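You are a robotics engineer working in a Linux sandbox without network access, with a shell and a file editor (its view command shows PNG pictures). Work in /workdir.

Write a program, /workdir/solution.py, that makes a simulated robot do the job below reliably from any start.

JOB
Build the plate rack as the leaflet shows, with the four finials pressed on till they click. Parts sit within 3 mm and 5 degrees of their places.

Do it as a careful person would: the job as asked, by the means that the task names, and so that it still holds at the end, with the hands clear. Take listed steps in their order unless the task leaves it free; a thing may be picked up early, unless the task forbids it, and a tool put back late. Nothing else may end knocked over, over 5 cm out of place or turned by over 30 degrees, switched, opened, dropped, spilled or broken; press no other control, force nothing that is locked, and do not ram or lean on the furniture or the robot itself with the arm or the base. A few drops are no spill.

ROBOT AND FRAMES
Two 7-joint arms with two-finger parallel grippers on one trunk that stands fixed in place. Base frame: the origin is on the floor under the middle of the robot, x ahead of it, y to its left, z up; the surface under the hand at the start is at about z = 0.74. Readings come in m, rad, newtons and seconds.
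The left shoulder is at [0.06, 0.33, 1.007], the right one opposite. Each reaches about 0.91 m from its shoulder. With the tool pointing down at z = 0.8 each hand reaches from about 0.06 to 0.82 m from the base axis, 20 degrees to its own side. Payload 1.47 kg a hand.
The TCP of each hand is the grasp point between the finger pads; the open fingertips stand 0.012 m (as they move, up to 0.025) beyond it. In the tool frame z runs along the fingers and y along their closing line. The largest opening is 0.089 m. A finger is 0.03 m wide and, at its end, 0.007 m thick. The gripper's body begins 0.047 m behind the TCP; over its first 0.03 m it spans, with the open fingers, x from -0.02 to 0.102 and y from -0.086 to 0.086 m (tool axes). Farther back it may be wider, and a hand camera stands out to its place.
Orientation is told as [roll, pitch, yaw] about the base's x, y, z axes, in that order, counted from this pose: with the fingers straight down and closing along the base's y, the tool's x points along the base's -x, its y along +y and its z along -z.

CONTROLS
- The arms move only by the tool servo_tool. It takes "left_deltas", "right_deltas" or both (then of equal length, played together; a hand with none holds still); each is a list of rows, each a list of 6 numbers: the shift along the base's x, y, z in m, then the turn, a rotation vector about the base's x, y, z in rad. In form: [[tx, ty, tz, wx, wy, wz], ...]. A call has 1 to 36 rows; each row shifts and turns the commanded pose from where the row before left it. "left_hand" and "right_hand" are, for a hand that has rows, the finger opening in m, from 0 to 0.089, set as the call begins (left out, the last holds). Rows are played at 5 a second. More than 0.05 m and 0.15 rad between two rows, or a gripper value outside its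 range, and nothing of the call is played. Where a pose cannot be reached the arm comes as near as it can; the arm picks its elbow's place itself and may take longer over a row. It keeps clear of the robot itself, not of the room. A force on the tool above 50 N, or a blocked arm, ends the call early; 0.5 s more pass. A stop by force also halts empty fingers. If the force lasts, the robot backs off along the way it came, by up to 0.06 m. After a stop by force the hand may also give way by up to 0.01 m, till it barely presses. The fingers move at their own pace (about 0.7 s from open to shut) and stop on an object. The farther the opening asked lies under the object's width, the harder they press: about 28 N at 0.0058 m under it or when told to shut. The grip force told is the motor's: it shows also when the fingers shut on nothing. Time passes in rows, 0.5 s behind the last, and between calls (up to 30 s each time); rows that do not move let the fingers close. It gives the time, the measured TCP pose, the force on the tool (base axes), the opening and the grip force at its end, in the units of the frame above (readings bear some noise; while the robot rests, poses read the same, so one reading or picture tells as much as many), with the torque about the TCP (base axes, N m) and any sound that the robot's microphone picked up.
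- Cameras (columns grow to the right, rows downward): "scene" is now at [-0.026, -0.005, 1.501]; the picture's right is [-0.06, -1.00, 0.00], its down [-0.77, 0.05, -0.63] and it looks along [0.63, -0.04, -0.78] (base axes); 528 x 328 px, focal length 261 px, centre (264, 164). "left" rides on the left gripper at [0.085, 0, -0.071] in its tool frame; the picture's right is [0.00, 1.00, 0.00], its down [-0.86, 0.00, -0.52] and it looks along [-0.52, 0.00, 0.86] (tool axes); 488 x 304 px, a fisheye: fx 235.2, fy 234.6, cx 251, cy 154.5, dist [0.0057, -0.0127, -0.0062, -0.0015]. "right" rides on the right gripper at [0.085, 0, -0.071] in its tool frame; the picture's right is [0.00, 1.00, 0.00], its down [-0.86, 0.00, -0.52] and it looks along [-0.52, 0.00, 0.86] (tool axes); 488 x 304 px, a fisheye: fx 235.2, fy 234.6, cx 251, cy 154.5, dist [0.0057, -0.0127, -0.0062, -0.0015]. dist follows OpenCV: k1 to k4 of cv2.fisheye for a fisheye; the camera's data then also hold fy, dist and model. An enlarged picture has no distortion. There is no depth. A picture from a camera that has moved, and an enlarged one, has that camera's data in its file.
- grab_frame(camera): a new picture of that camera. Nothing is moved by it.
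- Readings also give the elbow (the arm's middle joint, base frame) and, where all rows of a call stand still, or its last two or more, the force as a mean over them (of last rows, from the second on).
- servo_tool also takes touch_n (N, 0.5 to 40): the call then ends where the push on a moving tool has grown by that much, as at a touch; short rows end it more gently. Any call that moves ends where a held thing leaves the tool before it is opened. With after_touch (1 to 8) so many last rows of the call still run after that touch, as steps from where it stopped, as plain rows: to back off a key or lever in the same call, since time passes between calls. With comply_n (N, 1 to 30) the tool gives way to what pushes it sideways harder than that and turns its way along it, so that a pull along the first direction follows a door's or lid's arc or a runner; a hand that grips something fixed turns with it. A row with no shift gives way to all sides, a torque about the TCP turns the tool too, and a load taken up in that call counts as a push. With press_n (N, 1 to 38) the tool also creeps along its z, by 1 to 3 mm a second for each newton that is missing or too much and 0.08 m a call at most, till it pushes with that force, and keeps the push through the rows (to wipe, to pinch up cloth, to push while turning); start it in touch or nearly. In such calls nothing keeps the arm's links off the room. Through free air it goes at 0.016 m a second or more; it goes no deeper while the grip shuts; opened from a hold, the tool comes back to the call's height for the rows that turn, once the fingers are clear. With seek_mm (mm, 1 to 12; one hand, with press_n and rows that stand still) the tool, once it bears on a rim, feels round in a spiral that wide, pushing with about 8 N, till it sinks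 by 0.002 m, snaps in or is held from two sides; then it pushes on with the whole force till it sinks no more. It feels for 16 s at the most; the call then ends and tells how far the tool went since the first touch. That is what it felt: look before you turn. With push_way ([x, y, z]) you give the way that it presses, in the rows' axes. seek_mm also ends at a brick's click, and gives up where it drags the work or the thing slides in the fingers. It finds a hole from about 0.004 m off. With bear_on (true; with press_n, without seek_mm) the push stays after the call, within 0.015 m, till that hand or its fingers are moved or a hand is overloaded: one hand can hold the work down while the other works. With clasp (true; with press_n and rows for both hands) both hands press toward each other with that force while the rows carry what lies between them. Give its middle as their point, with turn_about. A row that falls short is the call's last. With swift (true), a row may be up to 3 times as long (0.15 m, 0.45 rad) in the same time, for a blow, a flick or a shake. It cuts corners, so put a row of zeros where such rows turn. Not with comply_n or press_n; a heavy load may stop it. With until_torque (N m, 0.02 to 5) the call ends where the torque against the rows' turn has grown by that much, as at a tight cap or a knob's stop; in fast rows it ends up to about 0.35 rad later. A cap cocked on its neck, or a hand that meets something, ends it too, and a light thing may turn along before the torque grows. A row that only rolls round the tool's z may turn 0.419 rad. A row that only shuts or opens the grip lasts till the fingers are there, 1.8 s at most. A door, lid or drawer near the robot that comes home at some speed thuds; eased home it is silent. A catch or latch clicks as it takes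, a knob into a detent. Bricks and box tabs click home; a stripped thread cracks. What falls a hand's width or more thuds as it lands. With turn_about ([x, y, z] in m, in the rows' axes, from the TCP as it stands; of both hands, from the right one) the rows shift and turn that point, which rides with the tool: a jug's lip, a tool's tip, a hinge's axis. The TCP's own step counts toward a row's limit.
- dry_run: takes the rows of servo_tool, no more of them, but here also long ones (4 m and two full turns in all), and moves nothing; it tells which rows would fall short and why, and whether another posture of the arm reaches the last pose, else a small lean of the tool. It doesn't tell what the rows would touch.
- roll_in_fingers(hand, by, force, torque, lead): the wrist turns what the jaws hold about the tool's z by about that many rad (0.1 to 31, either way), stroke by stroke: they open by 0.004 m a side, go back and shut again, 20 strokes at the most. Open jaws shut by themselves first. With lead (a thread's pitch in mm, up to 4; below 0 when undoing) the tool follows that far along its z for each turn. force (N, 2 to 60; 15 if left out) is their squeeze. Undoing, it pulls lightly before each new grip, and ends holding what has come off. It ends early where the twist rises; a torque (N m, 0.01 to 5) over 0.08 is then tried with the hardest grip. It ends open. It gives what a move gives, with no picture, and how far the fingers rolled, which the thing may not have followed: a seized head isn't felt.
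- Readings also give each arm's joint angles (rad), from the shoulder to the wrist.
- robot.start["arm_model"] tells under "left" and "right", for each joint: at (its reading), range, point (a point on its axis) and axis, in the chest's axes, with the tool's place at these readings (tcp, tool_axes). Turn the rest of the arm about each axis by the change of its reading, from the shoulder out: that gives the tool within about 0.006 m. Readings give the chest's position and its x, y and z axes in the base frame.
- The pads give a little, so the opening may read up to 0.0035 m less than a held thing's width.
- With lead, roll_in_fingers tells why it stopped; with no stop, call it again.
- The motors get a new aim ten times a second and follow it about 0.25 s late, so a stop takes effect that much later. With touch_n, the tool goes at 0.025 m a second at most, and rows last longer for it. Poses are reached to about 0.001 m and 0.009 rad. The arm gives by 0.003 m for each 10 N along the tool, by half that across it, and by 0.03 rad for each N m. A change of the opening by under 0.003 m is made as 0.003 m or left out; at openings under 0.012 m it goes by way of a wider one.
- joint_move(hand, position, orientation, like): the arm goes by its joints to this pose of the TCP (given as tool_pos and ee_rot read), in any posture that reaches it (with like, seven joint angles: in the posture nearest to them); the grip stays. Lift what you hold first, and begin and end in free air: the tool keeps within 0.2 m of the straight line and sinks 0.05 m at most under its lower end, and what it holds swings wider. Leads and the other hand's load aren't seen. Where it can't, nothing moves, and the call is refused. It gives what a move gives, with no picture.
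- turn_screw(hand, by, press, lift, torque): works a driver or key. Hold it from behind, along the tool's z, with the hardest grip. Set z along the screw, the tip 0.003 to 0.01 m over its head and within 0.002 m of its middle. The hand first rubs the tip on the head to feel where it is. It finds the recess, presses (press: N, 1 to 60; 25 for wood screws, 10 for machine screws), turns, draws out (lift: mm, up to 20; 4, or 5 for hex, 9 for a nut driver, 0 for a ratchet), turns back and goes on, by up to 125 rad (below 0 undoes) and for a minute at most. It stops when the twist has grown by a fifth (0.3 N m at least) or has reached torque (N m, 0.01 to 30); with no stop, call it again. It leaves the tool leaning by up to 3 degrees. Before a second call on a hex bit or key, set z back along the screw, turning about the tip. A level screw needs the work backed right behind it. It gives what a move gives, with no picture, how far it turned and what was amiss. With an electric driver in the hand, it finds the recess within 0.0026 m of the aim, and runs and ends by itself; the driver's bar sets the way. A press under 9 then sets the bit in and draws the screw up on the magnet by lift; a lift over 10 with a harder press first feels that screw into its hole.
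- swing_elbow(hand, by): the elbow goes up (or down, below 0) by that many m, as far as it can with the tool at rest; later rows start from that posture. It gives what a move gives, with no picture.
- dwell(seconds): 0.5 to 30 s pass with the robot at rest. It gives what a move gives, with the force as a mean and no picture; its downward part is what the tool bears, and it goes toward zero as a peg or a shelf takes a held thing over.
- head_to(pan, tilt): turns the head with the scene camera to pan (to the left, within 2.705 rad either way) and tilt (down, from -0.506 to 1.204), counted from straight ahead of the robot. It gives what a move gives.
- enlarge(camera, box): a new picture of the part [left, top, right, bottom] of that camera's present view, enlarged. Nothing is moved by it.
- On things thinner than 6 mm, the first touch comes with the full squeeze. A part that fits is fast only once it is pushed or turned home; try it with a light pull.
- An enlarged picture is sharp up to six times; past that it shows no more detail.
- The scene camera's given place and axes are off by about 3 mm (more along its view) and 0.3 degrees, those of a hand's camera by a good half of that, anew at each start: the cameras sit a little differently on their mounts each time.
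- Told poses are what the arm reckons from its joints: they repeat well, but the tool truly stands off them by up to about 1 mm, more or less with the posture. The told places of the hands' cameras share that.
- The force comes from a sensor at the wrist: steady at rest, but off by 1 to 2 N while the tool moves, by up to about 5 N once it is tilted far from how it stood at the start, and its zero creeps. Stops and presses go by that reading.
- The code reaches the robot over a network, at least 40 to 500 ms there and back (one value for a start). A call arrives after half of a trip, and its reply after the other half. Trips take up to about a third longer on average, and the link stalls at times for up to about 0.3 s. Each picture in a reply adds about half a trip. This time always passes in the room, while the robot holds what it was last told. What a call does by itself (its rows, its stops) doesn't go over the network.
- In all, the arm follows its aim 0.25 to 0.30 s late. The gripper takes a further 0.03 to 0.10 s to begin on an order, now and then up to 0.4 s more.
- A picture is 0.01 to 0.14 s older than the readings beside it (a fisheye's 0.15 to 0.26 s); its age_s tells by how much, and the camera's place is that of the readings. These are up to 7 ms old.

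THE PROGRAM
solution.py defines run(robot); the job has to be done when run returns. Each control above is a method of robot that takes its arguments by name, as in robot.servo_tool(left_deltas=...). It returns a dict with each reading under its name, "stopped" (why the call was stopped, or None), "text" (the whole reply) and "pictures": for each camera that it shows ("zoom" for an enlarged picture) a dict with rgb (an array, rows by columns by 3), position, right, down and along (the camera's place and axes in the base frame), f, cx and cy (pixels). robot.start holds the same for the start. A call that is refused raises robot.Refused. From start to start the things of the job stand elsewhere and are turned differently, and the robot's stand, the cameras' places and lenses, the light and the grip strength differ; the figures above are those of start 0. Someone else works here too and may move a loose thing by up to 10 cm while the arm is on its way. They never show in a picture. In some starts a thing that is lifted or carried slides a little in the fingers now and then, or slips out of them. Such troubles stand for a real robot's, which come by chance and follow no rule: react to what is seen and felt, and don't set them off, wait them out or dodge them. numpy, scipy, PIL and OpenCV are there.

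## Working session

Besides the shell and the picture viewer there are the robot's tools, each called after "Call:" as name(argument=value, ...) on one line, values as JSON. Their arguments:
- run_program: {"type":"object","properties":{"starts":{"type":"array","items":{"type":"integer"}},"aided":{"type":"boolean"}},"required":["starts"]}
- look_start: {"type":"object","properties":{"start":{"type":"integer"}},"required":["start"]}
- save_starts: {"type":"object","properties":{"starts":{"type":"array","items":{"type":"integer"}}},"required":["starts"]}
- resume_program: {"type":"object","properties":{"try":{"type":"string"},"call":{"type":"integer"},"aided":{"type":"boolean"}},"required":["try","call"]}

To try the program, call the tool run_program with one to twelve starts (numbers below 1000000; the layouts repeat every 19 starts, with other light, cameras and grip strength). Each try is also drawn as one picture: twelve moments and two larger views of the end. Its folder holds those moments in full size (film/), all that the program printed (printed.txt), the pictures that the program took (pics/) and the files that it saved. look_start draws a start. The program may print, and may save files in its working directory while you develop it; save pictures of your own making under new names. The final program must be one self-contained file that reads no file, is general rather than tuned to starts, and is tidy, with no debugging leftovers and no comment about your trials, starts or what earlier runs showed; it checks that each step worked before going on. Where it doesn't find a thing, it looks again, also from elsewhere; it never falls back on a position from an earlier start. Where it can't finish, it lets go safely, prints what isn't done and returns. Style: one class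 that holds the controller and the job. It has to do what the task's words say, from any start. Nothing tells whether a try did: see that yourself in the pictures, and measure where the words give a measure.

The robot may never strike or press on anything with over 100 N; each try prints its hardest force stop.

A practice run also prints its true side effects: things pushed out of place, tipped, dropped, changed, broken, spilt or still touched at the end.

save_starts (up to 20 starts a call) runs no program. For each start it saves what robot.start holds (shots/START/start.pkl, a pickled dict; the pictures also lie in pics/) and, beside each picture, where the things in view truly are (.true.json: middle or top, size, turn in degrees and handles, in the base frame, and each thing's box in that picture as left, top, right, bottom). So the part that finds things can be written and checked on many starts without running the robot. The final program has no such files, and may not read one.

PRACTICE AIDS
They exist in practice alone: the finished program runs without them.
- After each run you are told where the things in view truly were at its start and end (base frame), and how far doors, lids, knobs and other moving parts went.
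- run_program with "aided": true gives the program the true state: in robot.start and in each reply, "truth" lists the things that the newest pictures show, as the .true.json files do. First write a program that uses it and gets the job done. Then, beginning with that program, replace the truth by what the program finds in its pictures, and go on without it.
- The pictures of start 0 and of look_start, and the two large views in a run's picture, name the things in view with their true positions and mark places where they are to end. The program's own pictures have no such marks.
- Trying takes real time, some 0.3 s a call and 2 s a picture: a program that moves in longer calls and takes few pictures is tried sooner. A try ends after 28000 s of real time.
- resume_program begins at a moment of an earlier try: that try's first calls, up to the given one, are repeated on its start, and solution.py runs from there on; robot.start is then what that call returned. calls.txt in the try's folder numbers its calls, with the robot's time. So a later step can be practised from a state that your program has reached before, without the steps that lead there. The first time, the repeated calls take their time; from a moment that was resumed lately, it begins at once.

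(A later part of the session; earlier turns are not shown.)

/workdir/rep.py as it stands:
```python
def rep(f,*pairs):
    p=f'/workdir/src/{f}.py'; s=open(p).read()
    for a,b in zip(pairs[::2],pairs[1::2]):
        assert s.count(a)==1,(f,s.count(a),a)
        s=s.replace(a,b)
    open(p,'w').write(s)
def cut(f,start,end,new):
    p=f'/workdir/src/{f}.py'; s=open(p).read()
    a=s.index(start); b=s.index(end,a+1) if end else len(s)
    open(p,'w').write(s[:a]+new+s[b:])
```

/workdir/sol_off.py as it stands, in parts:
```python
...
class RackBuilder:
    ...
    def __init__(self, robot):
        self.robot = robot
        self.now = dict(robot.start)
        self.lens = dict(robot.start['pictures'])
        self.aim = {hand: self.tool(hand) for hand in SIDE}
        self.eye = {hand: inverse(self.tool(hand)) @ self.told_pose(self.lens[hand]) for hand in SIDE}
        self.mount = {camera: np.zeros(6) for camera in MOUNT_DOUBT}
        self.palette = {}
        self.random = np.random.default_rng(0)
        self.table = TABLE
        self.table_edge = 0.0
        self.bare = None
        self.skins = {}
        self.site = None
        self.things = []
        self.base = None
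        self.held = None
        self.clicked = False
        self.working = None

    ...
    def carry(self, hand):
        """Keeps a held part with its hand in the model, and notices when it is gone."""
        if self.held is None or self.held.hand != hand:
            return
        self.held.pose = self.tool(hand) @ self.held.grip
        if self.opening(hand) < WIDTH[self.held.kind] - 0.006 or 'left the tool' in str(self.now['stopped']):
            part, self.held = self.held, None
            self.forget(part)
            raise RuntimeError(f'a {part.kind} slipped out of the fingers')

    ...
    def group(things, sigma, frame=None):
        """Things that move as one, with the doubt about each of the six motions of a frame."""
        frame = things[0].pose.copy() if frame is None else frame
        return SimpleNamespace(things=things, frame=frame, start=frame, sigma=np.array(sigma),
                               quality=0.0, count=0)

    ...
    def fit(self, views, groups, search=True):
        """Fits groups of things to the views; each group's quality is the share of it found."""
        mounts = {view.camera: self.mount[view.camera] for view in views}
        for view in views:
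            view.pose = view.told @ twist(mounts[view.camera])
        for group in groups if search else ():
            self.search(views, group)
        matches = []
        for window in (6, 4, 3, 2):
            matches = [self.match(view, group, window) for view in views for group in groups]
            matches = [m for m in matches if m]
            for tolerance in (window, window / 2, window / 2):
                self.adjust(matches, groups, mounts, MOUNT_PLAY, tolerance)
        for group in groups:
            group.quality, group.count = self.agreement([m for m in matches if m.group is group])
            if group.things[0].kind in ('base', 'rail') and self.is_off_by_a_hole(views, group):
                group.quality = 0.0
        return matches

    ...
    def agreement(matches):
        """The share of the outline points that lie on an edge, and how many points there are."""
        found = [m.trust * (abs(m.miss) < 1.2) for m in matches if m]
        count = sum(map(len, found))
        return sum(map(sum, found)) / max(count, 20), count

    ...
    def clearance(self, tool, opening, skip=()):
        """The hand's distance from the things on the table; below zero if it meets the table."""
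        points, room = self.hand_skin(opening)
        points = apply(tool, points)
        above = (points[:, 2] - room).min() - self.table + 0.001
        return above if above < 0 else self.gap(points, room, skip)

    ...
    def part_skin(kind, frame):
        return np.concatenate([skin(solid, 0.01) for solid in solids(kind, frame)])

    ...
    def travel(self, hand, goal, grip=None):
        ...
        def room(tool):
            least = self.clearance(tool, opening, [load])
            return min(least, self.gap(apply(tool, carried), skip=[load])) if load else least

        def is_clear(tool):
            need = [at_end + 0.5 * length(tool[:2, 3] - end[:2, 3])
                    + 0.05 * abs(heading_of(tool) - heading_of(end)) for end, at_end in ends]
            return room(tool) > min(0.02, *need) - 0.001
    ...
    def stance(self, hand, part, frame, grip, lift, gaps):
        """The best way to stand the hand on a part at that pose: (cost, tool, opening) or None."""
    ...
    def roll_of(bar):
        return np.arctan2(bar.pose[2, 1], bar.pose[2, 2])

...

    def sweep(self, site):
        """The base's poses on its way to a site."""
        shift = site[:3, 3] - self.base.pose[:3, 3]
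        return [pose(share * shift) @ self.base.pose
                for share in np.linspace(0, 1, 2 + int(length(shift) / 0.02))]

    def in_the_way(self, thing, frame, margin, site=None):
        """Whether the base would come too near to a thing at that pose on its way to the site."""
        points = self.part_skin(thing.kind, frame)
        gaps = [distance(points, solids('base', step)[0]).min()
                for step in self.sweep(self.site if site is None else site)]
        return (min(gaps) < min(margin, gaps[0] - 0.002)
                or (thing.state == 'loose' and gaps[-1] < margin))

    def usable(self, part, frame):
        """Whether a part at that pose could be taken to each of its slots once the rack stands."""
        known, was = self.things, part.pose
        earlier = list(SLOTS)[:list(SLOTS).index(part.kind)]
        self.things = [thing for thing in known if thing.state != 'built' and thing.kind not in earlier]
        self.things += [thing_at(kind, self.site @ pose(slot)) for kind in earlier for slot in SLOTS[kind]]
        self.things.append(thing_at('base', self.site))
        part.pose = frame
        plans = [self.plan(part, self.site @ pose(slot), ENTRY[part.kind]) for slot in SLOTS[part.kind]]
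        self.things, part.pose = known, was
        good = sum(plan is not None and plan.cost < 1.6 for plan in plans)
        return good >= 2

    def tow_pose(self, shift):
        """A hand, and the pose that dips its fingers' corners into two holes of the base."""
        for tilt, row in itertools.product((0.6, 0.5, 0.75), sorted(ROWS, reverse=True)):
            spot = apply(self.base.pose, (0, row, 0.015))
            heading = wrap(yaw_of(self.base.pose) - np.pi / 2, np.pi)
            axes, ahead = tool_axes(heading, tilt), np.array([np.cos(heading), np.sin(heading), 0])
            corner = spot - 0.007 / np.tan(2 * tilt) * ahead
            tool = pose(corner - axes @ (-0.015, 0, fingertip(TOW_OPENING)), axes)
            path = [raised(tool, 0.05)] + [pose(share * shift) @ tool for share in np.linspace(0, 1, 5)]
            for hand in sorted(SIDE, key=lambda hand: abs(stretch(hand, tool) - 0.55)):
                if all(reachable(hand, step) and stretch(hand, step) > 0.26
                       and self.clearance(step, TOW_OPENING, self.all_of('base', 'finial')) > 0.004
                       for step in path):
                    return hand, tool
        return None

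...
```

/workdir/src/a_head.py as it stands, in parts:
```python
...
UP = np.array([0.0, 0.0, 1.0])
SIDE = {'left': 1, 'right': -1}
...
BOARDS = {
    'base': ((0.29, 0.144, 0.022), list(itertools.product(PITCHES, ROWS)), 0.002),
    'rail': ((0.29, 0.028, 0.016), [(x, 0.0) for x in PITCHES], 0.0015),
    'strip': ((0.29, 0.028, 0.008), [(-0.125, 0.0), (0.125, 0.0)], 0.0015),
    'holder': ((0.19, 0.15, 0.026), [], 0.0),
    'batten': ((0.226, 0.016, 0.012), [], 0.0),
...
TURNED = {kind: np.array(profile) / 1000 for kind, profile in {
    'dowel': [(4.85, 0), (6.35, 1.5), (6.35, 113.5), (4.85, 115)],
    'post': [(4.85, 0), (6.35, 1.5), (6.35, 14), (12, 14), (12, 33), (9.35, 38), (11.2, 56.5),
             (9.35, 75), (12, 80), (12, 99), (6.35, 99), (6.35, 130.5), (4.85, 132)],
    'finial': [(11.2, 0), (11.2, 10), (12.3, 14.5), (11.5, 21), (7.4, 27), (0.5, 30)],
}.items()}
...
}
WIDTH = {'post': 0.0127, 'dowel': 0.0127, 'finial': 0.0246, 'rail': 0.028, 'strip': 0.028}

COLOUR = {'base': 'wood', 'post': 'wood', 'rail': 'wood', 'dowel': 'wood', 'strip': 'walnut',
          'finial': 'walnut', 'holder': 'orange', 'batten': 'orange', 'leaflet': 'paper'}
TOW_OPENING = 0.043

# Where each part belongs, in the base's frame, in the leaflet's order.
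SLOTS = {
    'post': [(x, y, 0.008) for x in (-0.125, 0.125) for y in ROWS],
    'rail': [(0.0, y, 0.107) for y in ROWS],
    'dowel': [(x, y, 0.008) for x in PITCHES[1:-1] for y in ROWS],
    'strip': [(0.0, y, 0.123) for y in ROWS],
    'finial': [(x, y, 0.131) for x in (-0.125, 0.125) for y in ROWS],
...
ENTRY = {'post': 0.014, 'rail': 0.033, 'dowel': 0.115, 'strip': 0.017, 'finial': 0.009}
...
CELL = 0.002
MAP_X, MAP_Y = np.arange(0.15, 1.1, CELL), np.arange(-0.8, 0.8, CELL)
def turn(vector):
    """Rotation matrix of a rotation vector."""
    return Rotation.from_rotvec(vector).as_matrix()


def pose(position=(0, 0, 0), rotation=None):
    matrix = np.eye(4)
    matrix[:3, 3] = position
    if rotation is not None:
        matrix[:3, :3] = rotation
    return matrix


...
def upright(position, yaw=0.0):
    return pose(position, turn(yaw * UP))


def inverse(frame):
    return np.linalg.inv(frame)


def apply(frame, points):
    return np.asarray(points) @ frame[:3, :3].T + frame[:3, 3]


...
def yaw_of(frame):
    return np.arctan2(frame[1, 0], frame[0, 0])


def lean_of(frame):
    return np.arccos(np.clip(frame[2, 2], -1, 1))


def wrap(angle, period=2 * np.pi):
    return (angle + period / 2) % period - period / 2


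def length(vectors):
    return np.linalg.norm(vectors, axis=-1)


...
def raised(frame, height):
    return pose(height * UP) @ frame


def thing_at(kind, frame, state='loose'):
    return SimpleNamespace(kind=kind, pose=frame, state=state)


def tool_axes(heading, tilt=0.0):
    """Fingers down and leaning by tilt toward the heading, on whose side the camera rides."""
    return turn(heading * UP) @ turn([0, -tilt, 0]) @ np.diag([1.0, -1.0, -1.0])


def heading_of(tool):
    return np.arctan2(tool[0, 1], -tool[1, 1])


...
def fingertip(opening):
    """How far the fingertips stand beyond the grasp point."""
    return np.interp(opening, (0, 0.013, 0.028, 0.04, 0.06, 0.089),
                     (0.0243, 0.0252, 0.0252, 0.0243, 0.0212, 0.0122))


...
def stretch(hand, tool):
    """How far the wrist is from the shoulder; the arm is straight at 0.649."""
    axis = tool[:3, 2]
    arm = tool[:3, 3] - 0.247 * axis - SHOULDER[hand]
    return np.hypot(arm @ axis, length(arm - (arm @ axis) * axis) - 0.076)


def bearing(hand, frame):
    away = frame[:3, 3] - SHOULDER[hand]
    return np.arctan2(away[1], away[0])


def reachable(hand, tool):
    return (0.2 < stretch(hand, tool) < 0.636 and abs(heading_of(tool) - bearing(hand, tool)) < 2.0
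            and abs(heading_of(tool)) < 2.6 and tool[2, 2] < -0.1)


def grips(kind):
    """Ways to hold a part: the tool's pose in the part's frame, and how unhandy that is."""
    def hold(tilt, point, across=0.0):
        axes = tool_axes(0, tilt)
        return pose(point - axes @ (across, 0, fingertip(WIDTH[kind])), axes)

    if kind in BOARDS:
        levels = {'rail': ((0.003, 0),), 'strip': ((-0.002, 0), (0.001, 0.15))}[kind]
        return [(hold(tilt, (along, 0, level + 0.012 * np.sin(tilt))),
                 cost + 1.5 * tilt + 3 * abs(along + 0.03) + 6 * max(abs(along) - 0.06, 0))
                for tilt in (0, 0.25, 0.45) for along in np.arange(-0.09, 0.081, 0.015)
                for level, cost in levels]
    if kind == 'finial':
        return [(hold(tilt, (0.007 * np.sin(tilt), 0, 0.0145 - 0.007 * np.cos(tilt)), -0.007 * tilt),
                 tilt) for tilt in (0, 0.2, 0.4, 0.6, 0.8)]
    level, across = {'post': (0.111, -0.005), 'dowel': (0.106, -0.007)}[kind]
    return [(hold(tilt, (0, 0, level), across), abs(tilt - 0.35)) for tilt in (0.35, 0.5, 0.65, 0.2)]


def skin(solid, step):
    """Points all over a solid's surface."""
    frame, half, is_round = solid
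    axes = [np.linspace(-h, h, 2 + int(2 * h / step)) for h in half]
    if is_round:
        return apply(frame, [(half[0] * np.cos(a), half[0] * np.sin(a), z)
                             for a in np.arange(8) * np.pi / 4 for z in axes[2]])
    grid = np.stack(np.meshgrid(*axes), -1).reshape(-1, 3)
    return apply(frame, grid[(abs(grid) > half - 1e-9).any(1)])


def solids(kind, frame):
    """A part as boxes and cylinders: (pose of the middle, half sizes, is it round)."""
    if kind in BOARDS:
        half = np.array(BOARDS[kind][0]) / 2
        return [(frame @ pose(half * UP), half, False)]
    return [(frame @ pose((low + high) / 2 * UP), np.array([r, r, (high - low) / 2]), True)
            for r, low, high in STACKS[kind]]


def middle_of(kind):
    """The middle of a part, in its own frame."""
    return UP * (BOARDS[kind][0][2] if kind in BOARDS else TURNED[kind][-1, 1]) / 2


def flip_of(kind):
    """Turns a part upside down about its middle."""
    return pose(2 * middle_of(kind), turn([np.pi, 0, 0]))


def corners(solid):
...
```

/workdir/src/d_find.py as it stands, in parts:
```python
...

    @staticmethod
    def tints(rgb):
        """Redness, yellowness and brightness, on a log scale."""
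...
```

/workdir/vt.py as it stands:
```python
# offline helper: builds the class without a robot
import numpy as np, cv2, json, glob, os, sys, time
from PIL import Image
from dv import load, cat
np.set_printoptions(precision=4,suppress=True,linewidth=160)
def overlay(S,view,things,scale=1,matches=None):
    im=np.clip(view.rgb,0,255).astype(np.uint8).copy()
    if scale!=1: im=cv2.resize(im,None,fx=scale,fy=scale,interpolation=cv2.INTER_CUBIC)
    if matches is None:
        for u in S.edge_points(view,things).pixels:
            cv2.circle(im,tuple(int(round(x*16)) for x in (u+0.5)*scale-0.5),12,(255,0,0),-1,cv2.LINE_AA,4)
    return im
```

```bash
cd /workdir; ls runs; grep -l "slipped" runs/*/printed.txt | while read f; do echo $f: $(grep -c slipped $f) $(grep slipped $f | head -3); done; grep -c "left the tool" runs/*/trace.txt | grep -v ":0"
```

```text
002_start0
003_start7
004_start7
005_start7
006_start0
006_start1
006_start2
006_start3
006_start4
006_start5
006_start6
006_start7
006_start8
006_start9
007_start10
007_start11
007_start12
007_start13
007_start14
007_start15
007_start16
007_start17
007_start18
008_start11
009_start8
010_start7
011_start8
012_start20
012_start22
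012_start24
012_start25
012_start29
012_start8
013_start8
014_start20
014_start22
014_start25
014_start33
014_start37
014_start8
015_start20
015_start33
015_start37
016_start20
016_start22
016_start24
016_start25
016_start33
016_start37
017_start0
017_start1
017_start10
017_start11
017_start13
017_start16
017_start2
017_start4
017_start6
017_start9
runs/010_start7/printed.txt: 1 Trouble: a post slipped out of the fingers.
runs/012_start24/printed.txt: 1 Trouble: a post slipped out of the fingers.
runs/014_start20/printed.txt: 1 Trouble: a rail slipped out of the fingers.
runs/016_start24/printed.txt: 1 Trouble: a strip slipped out of the fingers.
runs/017_start13/printed.txt: 1 0 post a post slipped out of the fingers
runs/017_start6/printed.txt: 1 5 strip a strip slipped out of the fingers
runs/009_start8/trace.txt:1
runs/010_start7/trace.txt:1
runs/011_start8/trace.txt:1
runs/012_start20/trace.txt:1
runs/012_start22/trace.txt:1
runs/012_start24/trace.txt:3
runs/012_start29/trace.txt:1
runs/014_start20/trace.txt:1
runs/014_start37/trace.txt:1
runs/015_start20/trace.txt:2
runs/015_start33/trace.txt:1
runs/015_start37/trace.txt:4
runs/016_start24/trace.txt:2
runs/017_start13/trace.txt:2
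runs/017_start6/trace.txt:2
```

```bash
cd /workdir && cat dd.py dst.py dst2.py drop.py rep.py mkres.py seg.sh
```

```text
import pickle,glob,numpy as np,cv2,importlib.util,sys
from types import SimpleNamespace
def lib():
    s=''.join(open(f'/workdir/src/{n}.py').read() for n in ('a_head','b_ctrl','c_fit','d_find','d_stray','e_plan','f_job'))
    open('/workdir/sol_off.py','w').write(s)
    spec=importlib.util.spec_from_file_location('sol_off','/workdir/sol_off.py'); m=importlib.util.module_from_spec(spec); spec.loader.exec_module(m); return m
def unpack(d):
    v=SimpleNamespace(**d); v.rgb=cv2.imdecode(d['rgb'],1).astype(np.float32); v.maps={}; return v
def files(): return sorted(glob.glob('/workdir/runs/017_*/drop*.pkl'),key=lambda f:(int(f.split('start')[1].split('/')[0]),f))
def name(f): return f.split('start')[1].replace('/drop','.').replace('.pkl','')
def load(n):
    a,b=n.split('.'); return pickle.load(open(f'/workdir/runs/017_start{a}/drop{b}.pkl','rb'))
if __name__=='__main__':
    np.set_printoptions(precision=3,suppress=True)
    prev={}
    for f in files():
        d=pickle.load(open(f,'rb')); s=name(f).split('.')[0]
        odd=[]
        for t in d['truth']:
            k=t['name'].split()[-1]
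            if k!=d['kind']: continue
            c=np.array(t['centre'])
            known=[th for th in d['state']['things'] if th.kind==k and np.linalg.norm(th.pose[:2,3]-c[:2])<0.008]
            if (known and t['tilt']<12) or any(np.linalg.norm(c-p)<0.003 for p in prev.get(s,[])): continue
            prev.setdefault(s,[]).append(c)
            b=d['state']['base'].pose; loc=b[:3,:3].T@(c-b[:3,3])
            odd.append(f"{c} tilt{t['tilt']} base{loc[:2]}")
        print(name(f),d['kind'],'from',d['lost'][:3,3],len(d['hands']),'->',' | '.join(odd))
import dd,sys,numpy as np,cv2,time
np.set_printoptions(precision=3,suppress=True)
L=dd.lib()
def setup(n):
    d=dd.load(n); c=np.array([*d['lost'][:2,3],0.76])
    S=L.RackBuilder.__new__(L.RackBuilder); S.__dict__.update(d['state']); S.skins={}; S.now=d['now']
    vs=[dd.unpack(v) for v in d['views'][1:]]
    vs=sorted(vs,key=lambda v:np.linalg.norm(L.project(v,c)[0]-(264,164)))[:2]
    return d,S,c,vs+[dd.unpack(h) for h in d['hands']]
if __name__=='__main__':
  for n in sys.argv[1:]:
    d,S,c,vs=setup(n); t=time.time()
    f=S.stray_poses(vs,d['kind'],c)
    out=[]
    for s,m,a in f:
        if all(np.linalg.norm(m-o[1])>0.04 for o in out): out.append((s,m,a))
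    T=np.array([t['centre'] for t in d['truth'] if t['name'].split()[-1]==d['kind']] or [[0,0,0]])
    print(n,d['kind'],'%.1fs'%(time.time()-t),' | '.join('%.2f %s tilt%.0f err%.0f'%(s,m,np.degrees(np.arccos(abs(a[0,2]))),1000*np.linalg.norm(T-m,axis=1).min()) for s,m,a in out[:2]))
import dd,sys,numpy as np,cv2,time,pickle
from dst import *
fit=L.RackBuilder.fit; log=[]
def fit2(self,views,groups,*a,**k):
    ms=fit(self,views,groups,*a,**k); log.append((groups[0],ms)); return ms
L.RackBuilder.fit=fit2
NEED=dict(post=4,rail=2,dowel=8,strip=2,finial=4)
for st in sys.argv[1:]:
    extra=[]
    for n in [dd.name(f) for f in dd.files() if dd.name(f).split('.')[0]==st]:
        d,S,c,vs=setup(n); t=time.time(); kind=d['kind']
        keep=[]
        S.things=S.things+extra
        for e in list(extra):
            g=S.group([e],(0.002,0.002,0.001,0.01,0.01,0.01))
            if S.refit(vs,g) is False: S.forget(e); extra=[x for x in extra if x is not e]
        res=[]
        for k in NEED:
            while len(S.all_of(k))<NEED[k]:
                log.clear(); p=S.find_stray(vs,k,c)
                if p is None:
                    if k==kind and log: res.append('%s none best q%.2f'%(k,max(g.quality for g,_ in log)))
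                    elif k==kind: res.append(k+' none')
                    break
                extra.append(p); g,ms=next(x for x in log if x[0].things[0] is p)
                m=L.apply(p.pose,L.middle_of(k))
                T=np.array([t['centre'] for t in d['truth'] if t['name'].split()[-1]==k] or [[9,9,9]])
                e=np.linalg.norm(T-m,axis=1).min()
                res.append('%s%s L%.0f %s%s'%(k,m,np.degrees(L.lean_of(p.pose)),' '.join('%.2f/%d'%S.agreement([x]) for x in ms),' err%.0f'%(1000*e) if e<0.1 else ''))
                ims=[]
                for v in vs:
                    u=L.project(v,m)[0]; r=int(v.f*(0.03 if k=='finial' else 0.09 if k in('post','dowel') else 0.16)/np.linalg.norm(m-v.pose[:3,3]))
                    if not(0<u[0]<v.rgb.shape[1] and 0<u[1]<v.rgb.shape[0]): continue
                    s=70/r; M=np.array([[s,0,70-s*u[0]],[0,s,70-s*u[1]]]); im=cv2.warpAffine(v.rgb,M,(140,140)).clip(0,255).astype(np.uint8)
                    for x in ms:
                        if x.view is v:
                            for q in L.project(v,L.apply(g.frame,x.local))[0]: cv2.circle(im,tuple((16*(q*s+M[:,2])).astype(int)),8,(0,0,255),-1,cv2.LINE_AA,4)
                    ims.append(im)
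                if ims:
                    im=np.hstack((ims[-3:]+[np.zeros_like(ims[0])]*3)[:3]); cv2.putText(im,n,(2,12),0,0.45,(255,255,0),1)
                    cv2.imwrite(f'/tmp/f_{k}_{n}_{len(extra)}.png',im[...,::-1])
        print(n,kind,'%.0fs'%(time.time()-t),' | '.join(res),flush=True)

def _run(robot):
    global _PICKLE; _PICKLE = False
    S = RackBuilder(robot)
    rng = np.random.default_rng(int(abs(robot.start['pictures']['scene']['position'][0]) * 1e6) + int(robot.start['pictures']['scene']['rgb'].sum()) % 1000)
    S.unfold(); S.survey(); S.persist(S.calibrate); S.survey(); S.persist(S.make_room)
    late = rng.random() < 0.6
    for k in ['post'] * (4 if late else 2) + ['rail'] * (2 * late):
        S.persist(lambda: S.add_part(k))
    drops = ['dowel', 'finial', 'dowel', 'strip', 'dowel', 'finial', 'dowel'] if late else ['post', 'finial', 'post', 'rail', 'finial', 'strip']
    def pack(v):
        d = dict(v.__dict__); d['maps'] = {}
        d['rgb'] = cv2.imencode('.jpg', np.clip(v.rgb + .5, 0, 255).astype(np.uint8), [cv2.IMWRITE_JPEG_QUALITY, 98, cv2.IMWRITE_JPEG_SAMPLING_FACTOR, cv2.IMWRITE_JPEG_SAMPLING_FACTOR_444])[1]
        return d
    for n, kind in enumerate(drops):
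        try:
            parts = [p for p in S.all_of(kind) if p.state != 'built']
            part = sorted(parts, key=lambda part: part.pose[0, 3] + 0.2 * part.pose[1, 3])[0]
            slots = S.open_slots(kind); slot = slots[rng.integers(len(slots))]
            goal = S.base.pose @ pose(slot)
            plan = S.plan(part, goal, ENTRY[kind])
            if plan is None: continue
            plan = S.pick(part, goal, ENTRY[kind], plan)
            hand = plan.hand
            def glide(hand, *goals, pace=0.04, grip=None):
                path = [S.aim[hand]]
                for g in goals: path += between(path[-1], g, pace)
                k = int(rng.integers(1, len(path)))
                S.move(hand, *[(p, 0.05) for p in path[1:k + 1]])
                S.lost = S.held.pose.copy(); S.forget(S.held); S.held = None
                S.move(hand, *[(raised(p, 0.0), 0.05) for p in path[k + 1:k + 4]], grip=WIDTH[kind] + 0.012, rest=1)
            S.glide = glide
            try: S.travel(hand, raised(S.tool_for(goal, plan.heading), ENTRY[kind] + 0.014))
            finally: del S.glide
            S.aim[hand] = S.tool(hand)
            S.glide(hand, S.drawn_in(hand, raised(S.aim[hand], 0.05)), pace=0.02)
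            S.use(None)
            r = S.robot.grab_frame(camera='scene'); S.lens['scene'] = r['pictures']['scene']
            views = [S.view_of('scene', S.lens['scene'])]
            for near, far in ((0.3, 0.62), (0.56, 0.98)):
                for middle in (0.42, 0.0, -0.42):
                    views.append(S.look('scene', [(x, middle + y, S.table) for x in (near, far) for y in (-0.23, 0.23)]))
            spot = np.array([*S.lost[:2, 3], S.table + 0.02])
            hands = []
            for h in sorted(SIDE, key=lambda h: h == hand):
                tool = next((t for t in (S.vantage(h, spot, off, np.arange(0.1, 1.2, 0.1), 0.32) for off in (0, .5, -.5)) if t is not None), None)
                if tool is None: continue
                S.use(h); S.travel(h, tool, grip=0.089)
                hands.append(S.look(h, corners((pose(spot), np.array([0.2, 0.2, 0.001]), True))))
            _pk.dump(dict(kind=kind, lost=S.lost, truth=r.get('truth'), views=[pack(v) for v in views], hands=[pack(v) for v in hands],
                          state={k: v for k, v in S.__dict__.items() if k not in ('robot', 'skins', 'lens', 'now')}, now={k: v for k, v in S.now.items() if k != 'pictures'}), open(f'drop{n}.pkl', 'wb'))
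        except RuntimeError as e:
            print(n, kind, e)
            if S.held is not None: return
def rep(f,*pairs):
    p=f'/workdir/src/{f}.py'; s=open(p).read()
    for a,b in zip(pairs[::2],pairs[1::2]):
        assert s.count(a)==1,(f,s.count(a),a)
        s=s.replace(a,b)
    open(p,'w').write(s)
def cut(f,start,end,new):
    p=f'/workdir/src/{f}.py'; s=open(p).read()
    a=s.index(start); b=s.index(end,a+1) if end else len(s)
    open(p,'w').write(s[:a]+new+s[b:])
# mkres.py state.pkl [code] : dev solution that resumes from a pickled controller state
import sys,base64,zlib,subprocess
subprocess.run(['python3','build.py','dev'],check=True)
b=base64.b64encode(zlib.compress(open(sys.argv[1],'rb').read())).decode()
code=sys.argv[2] if len(sys.argv)>2 else 'S.assemble()'
open('solution.py','a').write(f'''
def _run(robot):
    import base64, zlib
    st = _pk.loads(zlib.decompress(base64.b64decode("{b}")))
    S = RackBuilder(SimpleNamespace(start=dict(st['now'], pictures=st['lens'])))
    S.__dict__.update(st); S.robot = robot
    {code}
''')
#!/bin/bash
# seg.sh run pattern nth lines [width]
f=runs/$1/trace.txt
n=$(grep -n "$2" $f | sed -n ${3:-1}p | cut -d: -f1)
tail -n +$n $f | grep -v "^ *fit  \|^ *=plan\|^ *=\[" | sed -E "s/^ +/ /; s/0\.([0-9]{4})/.\1/g; s/ +/ /g; s/TRUTH/T/; s/\(lefttouch|\(righttouch//" | head -${4:-20} | cut -c1-${5:-110}
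```

```bash
cd /workdir && ls /tmp/f_finial* | wc -l; cat mont.py; python3 mont.py /tmp/m.png 3 1.0 $(ls /tmp/f_finial* | head -24)
```

```text
21
import sys
from PIL import Image, ImageDraw
def mont(files,out,cols=3,scale=1.0):
    ims=[Image.open(f).convert('RGB') for f in files]
    ims=[i.resize((int(i.width*scale),int(i.height*scale)),Image.LANCZOS) for i in ims]
    w=max(i.width for i in ims);h=max(i.height for i in ims)
    rows=(len(ims)+cols-1)//cols
    W=Image.new('RGB',(w*cols,h*rows))
    for k,i in enumerate(ims):
        W.paste(i,((k%cols)*w,(k//cols)*h))
        ImageDraw.Draw(W).text(((k%cols)*w+2,(k//cols)*h+2),files[k].split('/')[-1][:-4],fill=(255,255,0))
    W.save(out)
if __name__=='__main__':
    mont(sys.argv[4:],sys.argv[1],int(sys.argv[2]),float(sys.argv[3]))
```

View /tmp/m.png

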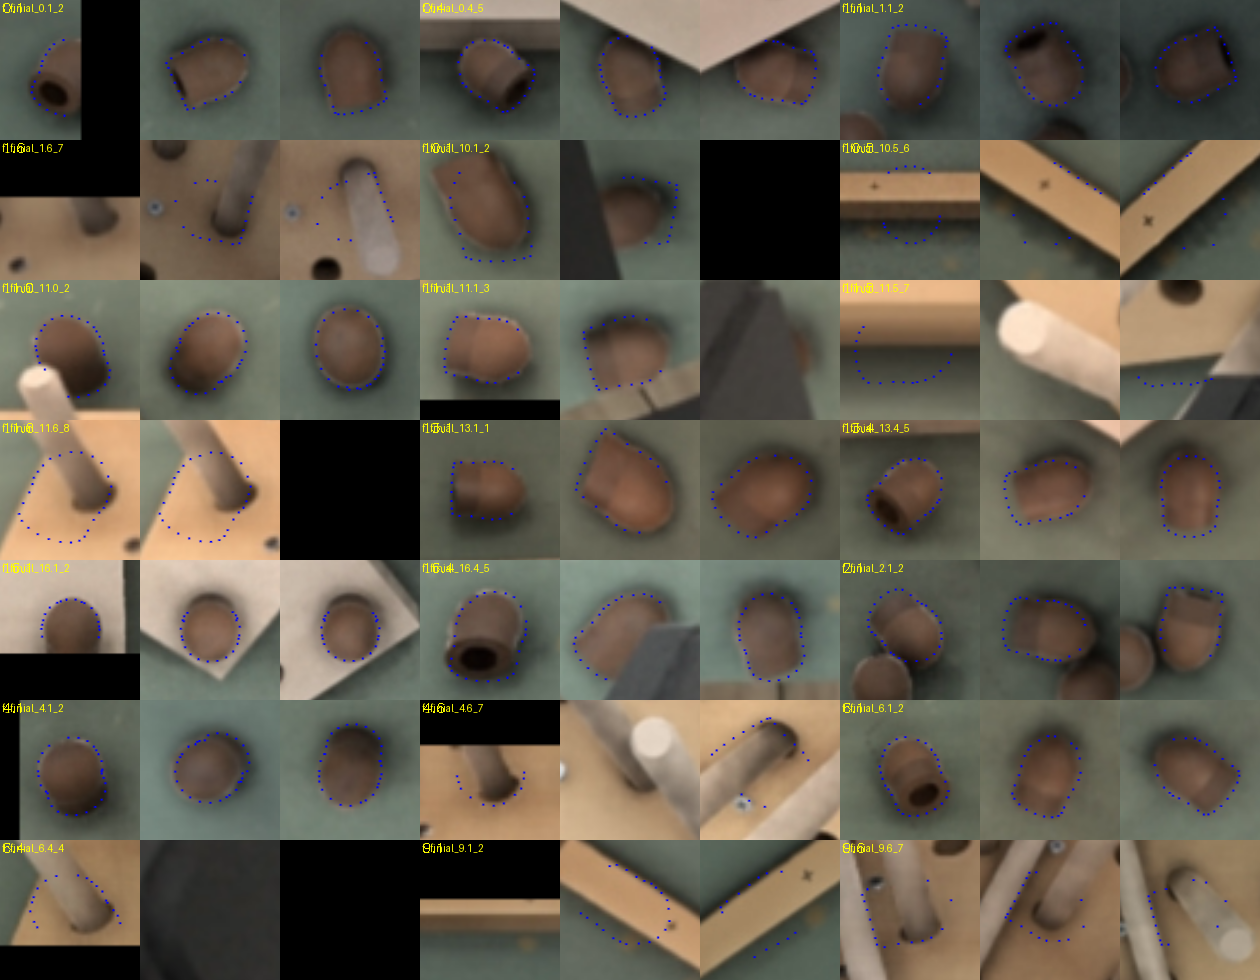

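```bash
cd /workdir && cp -r src src_bak_ctx5 && cat > ed1.py <<'EOF'
from rep import *
cut('a_head','def grips(kind):','def skin(solid',
'''def grips(kind):
    """Ways to hold a part: the tool's pose in its frame, the width held, and how unhandy it is.

    The usual ones come from above; the others are for parts that lie on their sides.
    """
    def hold(axes, point, cost, across=0.0, width=WIDTH[kind], usual=False):
        return SimpleNamespace(pose=pose(point - axes @ (across, 0, fingertip(width)), axes),
                               width=width, cost=cost + (not usual), usual=usual)

    if kind in BOARDS:
        thick = BOARDS[kind][0][2]
        ways = [(tilt, along, 1.5 * tilt + 3 * abs(along + 0.03) + 6 * max(abs(along) - 0.06, 0))
                for tilt in (0, 0.25, 0.45) for along in np.arange(-0.09, 0.081, 0.015)]
        levels = {'rail': ((0.003, 0),), 'strip': ((-0.002, 0), (0.001, 0.15))}[kind]
        return ([hold(tool_axes(0, tilt), (along, 0, level + 0.012 * np.sin(tilt)), cost + extra, usual=True)
                 for tilt, along, cost in ways for level, extra in levels]
                + [hold(turn([-np.pi / 2, 0, 0]) @ tool_axes(0, tilt), (along, 0.012 * np.sin(tilt), thick / 2),
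                        cost, width=thick) for tilt, along, cost in ways])
    if kind == 'finial':
        above = [hold(tool_axes(0, tilt), (0.007 * np.sin(tilt), 0, 0.0145 - 0.007 * np.cos(tilt)),
                      tilt, -0.007 * tilt, usual=True) for tilt in (0, 0.2, 0.4, 0.6, 0.8)]
    else:
        level, across = {'post': (0.111, -0.005), 'dowel': (0.106, -0.007)}[kind]
        above = [hold(tool_axes(0, tilt), (0, 0, level), abs(tilt - 0.35), across, usual=True)
                 for tilt in (0.35, 0.5, 0.65, 0.2)]
    radius = TURNED[kind][:, 0].max()
    return above + [hold(tool_axes(0, side * tilt), (side * (radius - air - 0.015 * abs(np.cos(tilt))), 0, level),
                         cost + 150 * air + 0.3 * abs(tilt - 1.1) + 0.2 * (side < 0), width=width)
                    for level, width, cost, tilts in SIDE_GRIPS[kind] for tilt in tilts
                    for side in (1, -1) for air in (0.0005, 0.002)]


def twins(kind, frame, heading):
    """The poses at which a part looks just the same; one of them faces the heading."""
    if kind in BOARDS:
        spins = (0, np.pi)
    else:
        toward = frame[:3, :3].T @ (turn(heading * UP)[:, 0] if abs(frame[2, 2]) > 0.95 else -UP)
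        spins = np.arctan2(toward[1], toward[0]) + np.arange(16) * np.pi / 8
    spun = [frame @ upright((0, 0, 0), spin) for spin in spins]
    return spun + [twin @ flip_of(kind) for twin in spun if kind in REVERSIBLE and frame[2, 2] < 0.8]


''')
rep('a_head',"""'strip': 0.028}

COLOUR""","""'strip': 0.028}
REVERSIBLE = ('dowel', 'rail', 'strip')
# Where a turned part can be gripped from the side: height, width, cost, angles to its axis.
SIDE_GRIPS = {
    'dowel': [(level, 0.0127, cost, (0.8, 1.1, 1.3, 1.57)) for level, cost in
              ((0.095, 0.0), (0.07, 0.1), (0.045, 0.2))],
    'post': [(0.116, 0.0127, 0.0, (0.8, 1.1, 1.3, 1.57)), (0.086, 0.024, 0.2, (1.1, 1.3, 1.57)),
             (0.022, 0.024, 0.4, (1.57, 2.0))],
    'finial': [(0.0145, 0.0246, 0.0, (1.15, 1.57, 2.0))],
}

COLOUR""",
"""def thing_at(kind""","""def off_kilter(thing):
    \"\"\"Whether a part lies on its side or leans far.\"\"\"
    return abs(roll_of(thing.pose)) > 1.15 if thing.kind in BOARDS else lean_of(thing.pose) > 0.3


def thing_at(kind""",
"""def wrap(angle""","""def roll_of(frame):
    return wrap(np.arctan2(frame[2, 1], frame[2, 2]), np.pi)


def wrap(angle""",
"""def flip_of(kind):""","""def centre_of(thing):
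    return apply(thing.pose, middle_of(thing.kind))


def about_middle(kind, rotation):
    \"\"\"Turns a part about its own middle.\"\"\"
    return pose(middle_of(kind), rotation) @ pose(-middle_of(kind))


def flip_of(kind):""",
"""    \"\"\"Turns a part upside down about its middle.\"\"\"
    return pose(2 * middle_of(kind), turn([np.pi, 0, 0]))
""","""    return about_middle(kind, turn([np.pi, 0, 0]))


def lowest(kind, frame):
    \"\"\"The height of a part's lowest point.\"\"\"
    if kind in BOARDS:
        return corners(solids(kind, frame)[0])[:, 2].min()
    return frame[2, 3] + (TURNED[kind] @ (-np.sin(lean_of(frame)), frame[2, 2])).min()
""")

rep('b_ctrl',"""        self.bare = None
""","""        self.bare = None
        self.top = None
        self.last_seen = {}
        self.unrest = 0.0
""",
"self.opening(hand) < WIDTH[self.held.kind] - 0.006 or","self.opening(hand) < self.held.width / 2 or")
rep('c_fit',"""            group.quality, group.count = self.agreement([m for m in matches if m.group is group])
""","""            own = [m for m in matches if m.group is group]
            group.quality, group.count = self.agreement(own)
            group.support = sum(self.agreement([m])[0] > 0.55 for m in own)
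""","quality=0.0, count=0)","quality=0.0, count=0, support=0)")

# ---- planning
rep('e_plan',"""            least = self.clearance(tool, opening, [load])
            return min(least, self.gap(apply(tool, carried), skip=[load])) if load else least
""","""            least = self.clearance(tool, opening, [load])
            if load is None:
                return least
            points = apply(tool, carried)
            return min(least, self.gap(points, skip=[load]), points[:, 2].min() - self.table)
""")
cut('e_plan','    @staticmethod\n    def spins(','    def sweep(',
'''    def stance(self, hand, part, frame, grip, lift, taking=False):
        """The best way to stand the hand on a part at that pose: (cost, tool, opening) or None."""
        options, best = [], None
        for twin in twins(part.kind, frame, bearing(hand, frame)):
            tool = twin @ grip.pose
            poses = tool, raised(tool, lift)
            if all(reachable(hand, p) for p in poses):
                off = abs(heading_of(tool) - bearing(hand, tool))
                strain = max(0.0, *(abs(stretch(hand, p) - 0.45) - 0.155 for p in poses))
                options.append((0.25 * off * (part.kind in TURNED) + 0.3 * max(0.0, off - 1.3)
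                                + 8 * strain + abs(tool[2, 1]), tool))
        gaps = (0.01, 0.006, 0.003) if taking else (0.004,)
        for (cost, tool), gap in itertools.product(sorted(options, key=lambda o: o[0]), gaps):
            cost, opening = cost + 40 * (gaps[0] - gap), grip.width + 2 * gap
            if best and cost >= best[0]:
                continue
            free = self.clearance(tool, opening, [part])
            cost += 120 * max(0.0, 0.005 - free)
            if free > 0.0005 and not (best and cost >= best[0]) and not (taking and any(
                    self.clearance(raised(tool, h), opening) < 0 for h in (0.003, 0.02, 0.05))):
                best = (cost, tool, opening)
        return best

    def plan(self, part, goal, entry, freely=False):
        """Chooses a hand and a grip with which a part can be taken and brought to a goal."""
        best = None
        source = self.levelled(part)
        ways = [(grip.cost + 0.05 * (hand != self.working) + self.unrest * self.random.random(), hand, grip)
                for grip in grips(part.kind) for hand in SIDE if grip.usual or freely or off_kilter(part)]
        for cost, hand, grip in sorted(ways, key=lambda way: way[0]):
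            if best and cost >= best.cost:
                break
            take = self.stance(hand, part, source, grip, 0.05, taking=True)
            if take is None or (best and cost + take[0] >= best.cost):
                continue
            early = 0.019 if entry == ENTRY['dowel'] else 0.005
            give = self.stance(hand, part, raised(goal, early), grip, entry + 0.012 - early)
            if give and not (best and cost + take[0] + give[0] >= best.cost):
                best = SimpleNamespace(cost=cost + take[0] + give[0], hand=hand, opening=take[2],
                                       width=grip.width, take=inverse(source) @ take[1],
                                       hold=inverse(give[1]) @ raised(goal, early))
        return best

    def levelled(self, part):
        """A part's pose for gripping: a bar as the jaws will square it, resting as low as it does."""
        if part.kind not in BOARDS:
            return part.pose
        roll = roll_of(part.pose)
        rest = np.sign(roll) * np.pi / 2 * off_kilter(part)
        frame = part.pose @ about_middle(part.kind, turn([rest - roll, 0, 0]))
        return raised(frame, max(lowest(part.kind, part.pose), self.table) - lowest(part.kind, frame))

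    def bare_around(self, frame):
        """How far from a place the table was seen to be bare."""
        row, column = np.round((frame[:2, 3] - (MAP_X[0], MAP_Y[0])) / CELL).astype(int)
        return self.bare[row, column]

    @staticmethod
    def postures(part):
        """Lists of the ways in which a part may be left on the table, the most useful first."""
        if part.kind in BOARDS:
            # A bar on its edge is let go past its tipping point, so that it falls flat.
            roll = turn([0.9 * off_kilter(part), 0, 0])
            return [[turn(yaw * UP) @ roll for yaw in np.arange(4 if off_kilter(part) else 2) * np.pi / 2]]
        lying = [turn(yaw * UP) @ turn([0, np.pi / 2, 0]) for yaw in np.arange(-2, 6) * np.pi / 4]
        return [[np.eye(3)], lying] if off_kilter(part) else [[np.eye(3)]]

    def free_spots(self, part, shun=None):
        """Poses on bare table for a part, near ones first, and well away from a shunned point."""
        kind, start = part.kind, centre_of(part)[:2]

        def is_free(spot, margin):
            points = self.part_skin(kind, spot)
            return (points[:, 0].min() > self.table_edge + 0.02 and self.gap(points, skip=[part]) > margin
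                    and not self.in_the_way(part, spot, 0.05))

        places = [np.array([x, y, 0]) for x in np.arange(self.table_edge + 0.06, 0.7, 0.03)
                  for y in np.arange(-0.57, 0.58, 0.03)]
        places = [place for place in places if self.bare_around(pose(place)) > 0.03
                  and (shun is None or length((place - shun)[:2]) > 0.18)]
        for margin, postures in itertools.product((0.045, 0.025), self.postures(part)):
            spots = [pose(place, axes) @ pose(-middle_of(kind)) for place in places for axes in postures]
            spots.sort(key=lambda spot: length(apply(spot, middle_of(kind))[:2] - start)
                       + 0.1 * (kind in BOARDS) * abs(wrap(yaw_of(spot) - yaw_of(part.pose), np.pi)))
            spots = (raised(spot, self.table - lowest(kind, spot)) for spot in spots)
            free = (spot for spot in spots if is_free(spot, margin))
            yield from itertools.islice(free, 20)
            yield from itertools.islice(free, 0, 600, 23)

''')
cut('e_plan','    def usable(','    def tow_pose(',
'''    def usable(self, part, frame):
        """Whether a part at that pose could be stood up, or taken to its slots once the rack stands."""
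        known, was = self.things, part.pose
        part.pose = frame
        if off_kilter(part):
            plan = self.plan(part, pose((*frame[:2, 3], self.table)), 0.03)
            part.pose = was
            return plan is not None and plan.cost < 2.2
        earlier = list(SLOTS)[:list(SLOTS).index(part.kind)]
        self.things = [thing for thing in known if thing.state != 'built' and thing.kind not in earlier]
        self.things += [thing_at(kind, self.site @ pose(slot)) for kind in earlier for slot in SLOTS[kind]]
        self.things.append(thing_at('base', self.site))
        plans = [self.plan(part, self.site @ pose(slot), ENTRY[part.kind]) for slot in SLOTS[part.kind]]
        self.things, part.pose = known, was
        good = sum(plan is not None and plan.cost < 1.6 + self.unrest for plan in plans)
        return good >= len(plans) / 2 + (part.kind in BOARDS)

''')
EOF
python3 ed1.py && cat t6.py | head -50
```

```text
from vt import *
import pickle, os
exec(''.join(open(f'src/{n}.py').read() for n in ('a_head','b_ctrl','c_fit','d_find','e_plan','f_job')))
def world(k):
    S=RackBuilder(SimpleNamespace(start=pickle.load(open(f'shots/{k}/start.pkl','rb'))))
    S.hand_screens=lambda c:[]
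    f=f'data/w{k}.pkl'
    if not os.path.exists(f):
        vs=[S.view_of('scene',load(f)) for f in [f'data/s{k}/005_scene.png']+sorted(glob.glob(f'data/s{k}/*zoom.png'))]
        top=S.top_view(vs); top.views=vs[1:]; S.map_table(top); S.find_missing(top)
        pickle.dump((S.things,S.bare,S.table_edge),open(f,'wb'))
    S.things,S.bare,S.table_edge=pickle.load(open(f,'rb')); S.base=S.all_of('base')[0]
    return S
if __name__=='__main__':
  for k in map(int,sys.argv[1:]):
    S=world(k)
    t=time.time(); S.site=S.choose_site(); t1=time.time()-t
    sh=(S.site-S.base.pose)[:3,3]
    p=S.tow_pose(sh) if sh.any() else None
    ends=apply(S.site,SLOTS['post'])[:,:2]; R={h:length(ends-SHOULDER[h][:2]) for h in SIDE}
    mid=length(apply(S.site,[(-0.05,y,0) for y in ROWS])[:,:2]-SHOULDER['right'][:2]).max()
    way=[t.kind[:3] for t in S.things if t.state in('fixed','loose') and S.in_the_way(t,t.pose,0.018)]
    print(k,S.base.pose[:2,3].round(2),round(np.degrees(yaw_of(S.base.pose))),'sh',sh[:2].round(3),p and (p[0][0],round(np.degrees(heading_of(p[1]))),round(np.degrees(np.arccos(-p[1][2,2])))),f"L{R['left'].max():.3f} min{np.minimum(*R.values()).max():.3f} mid{mid:.3f} {t1:.0f}s",*way,flush=True)
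```

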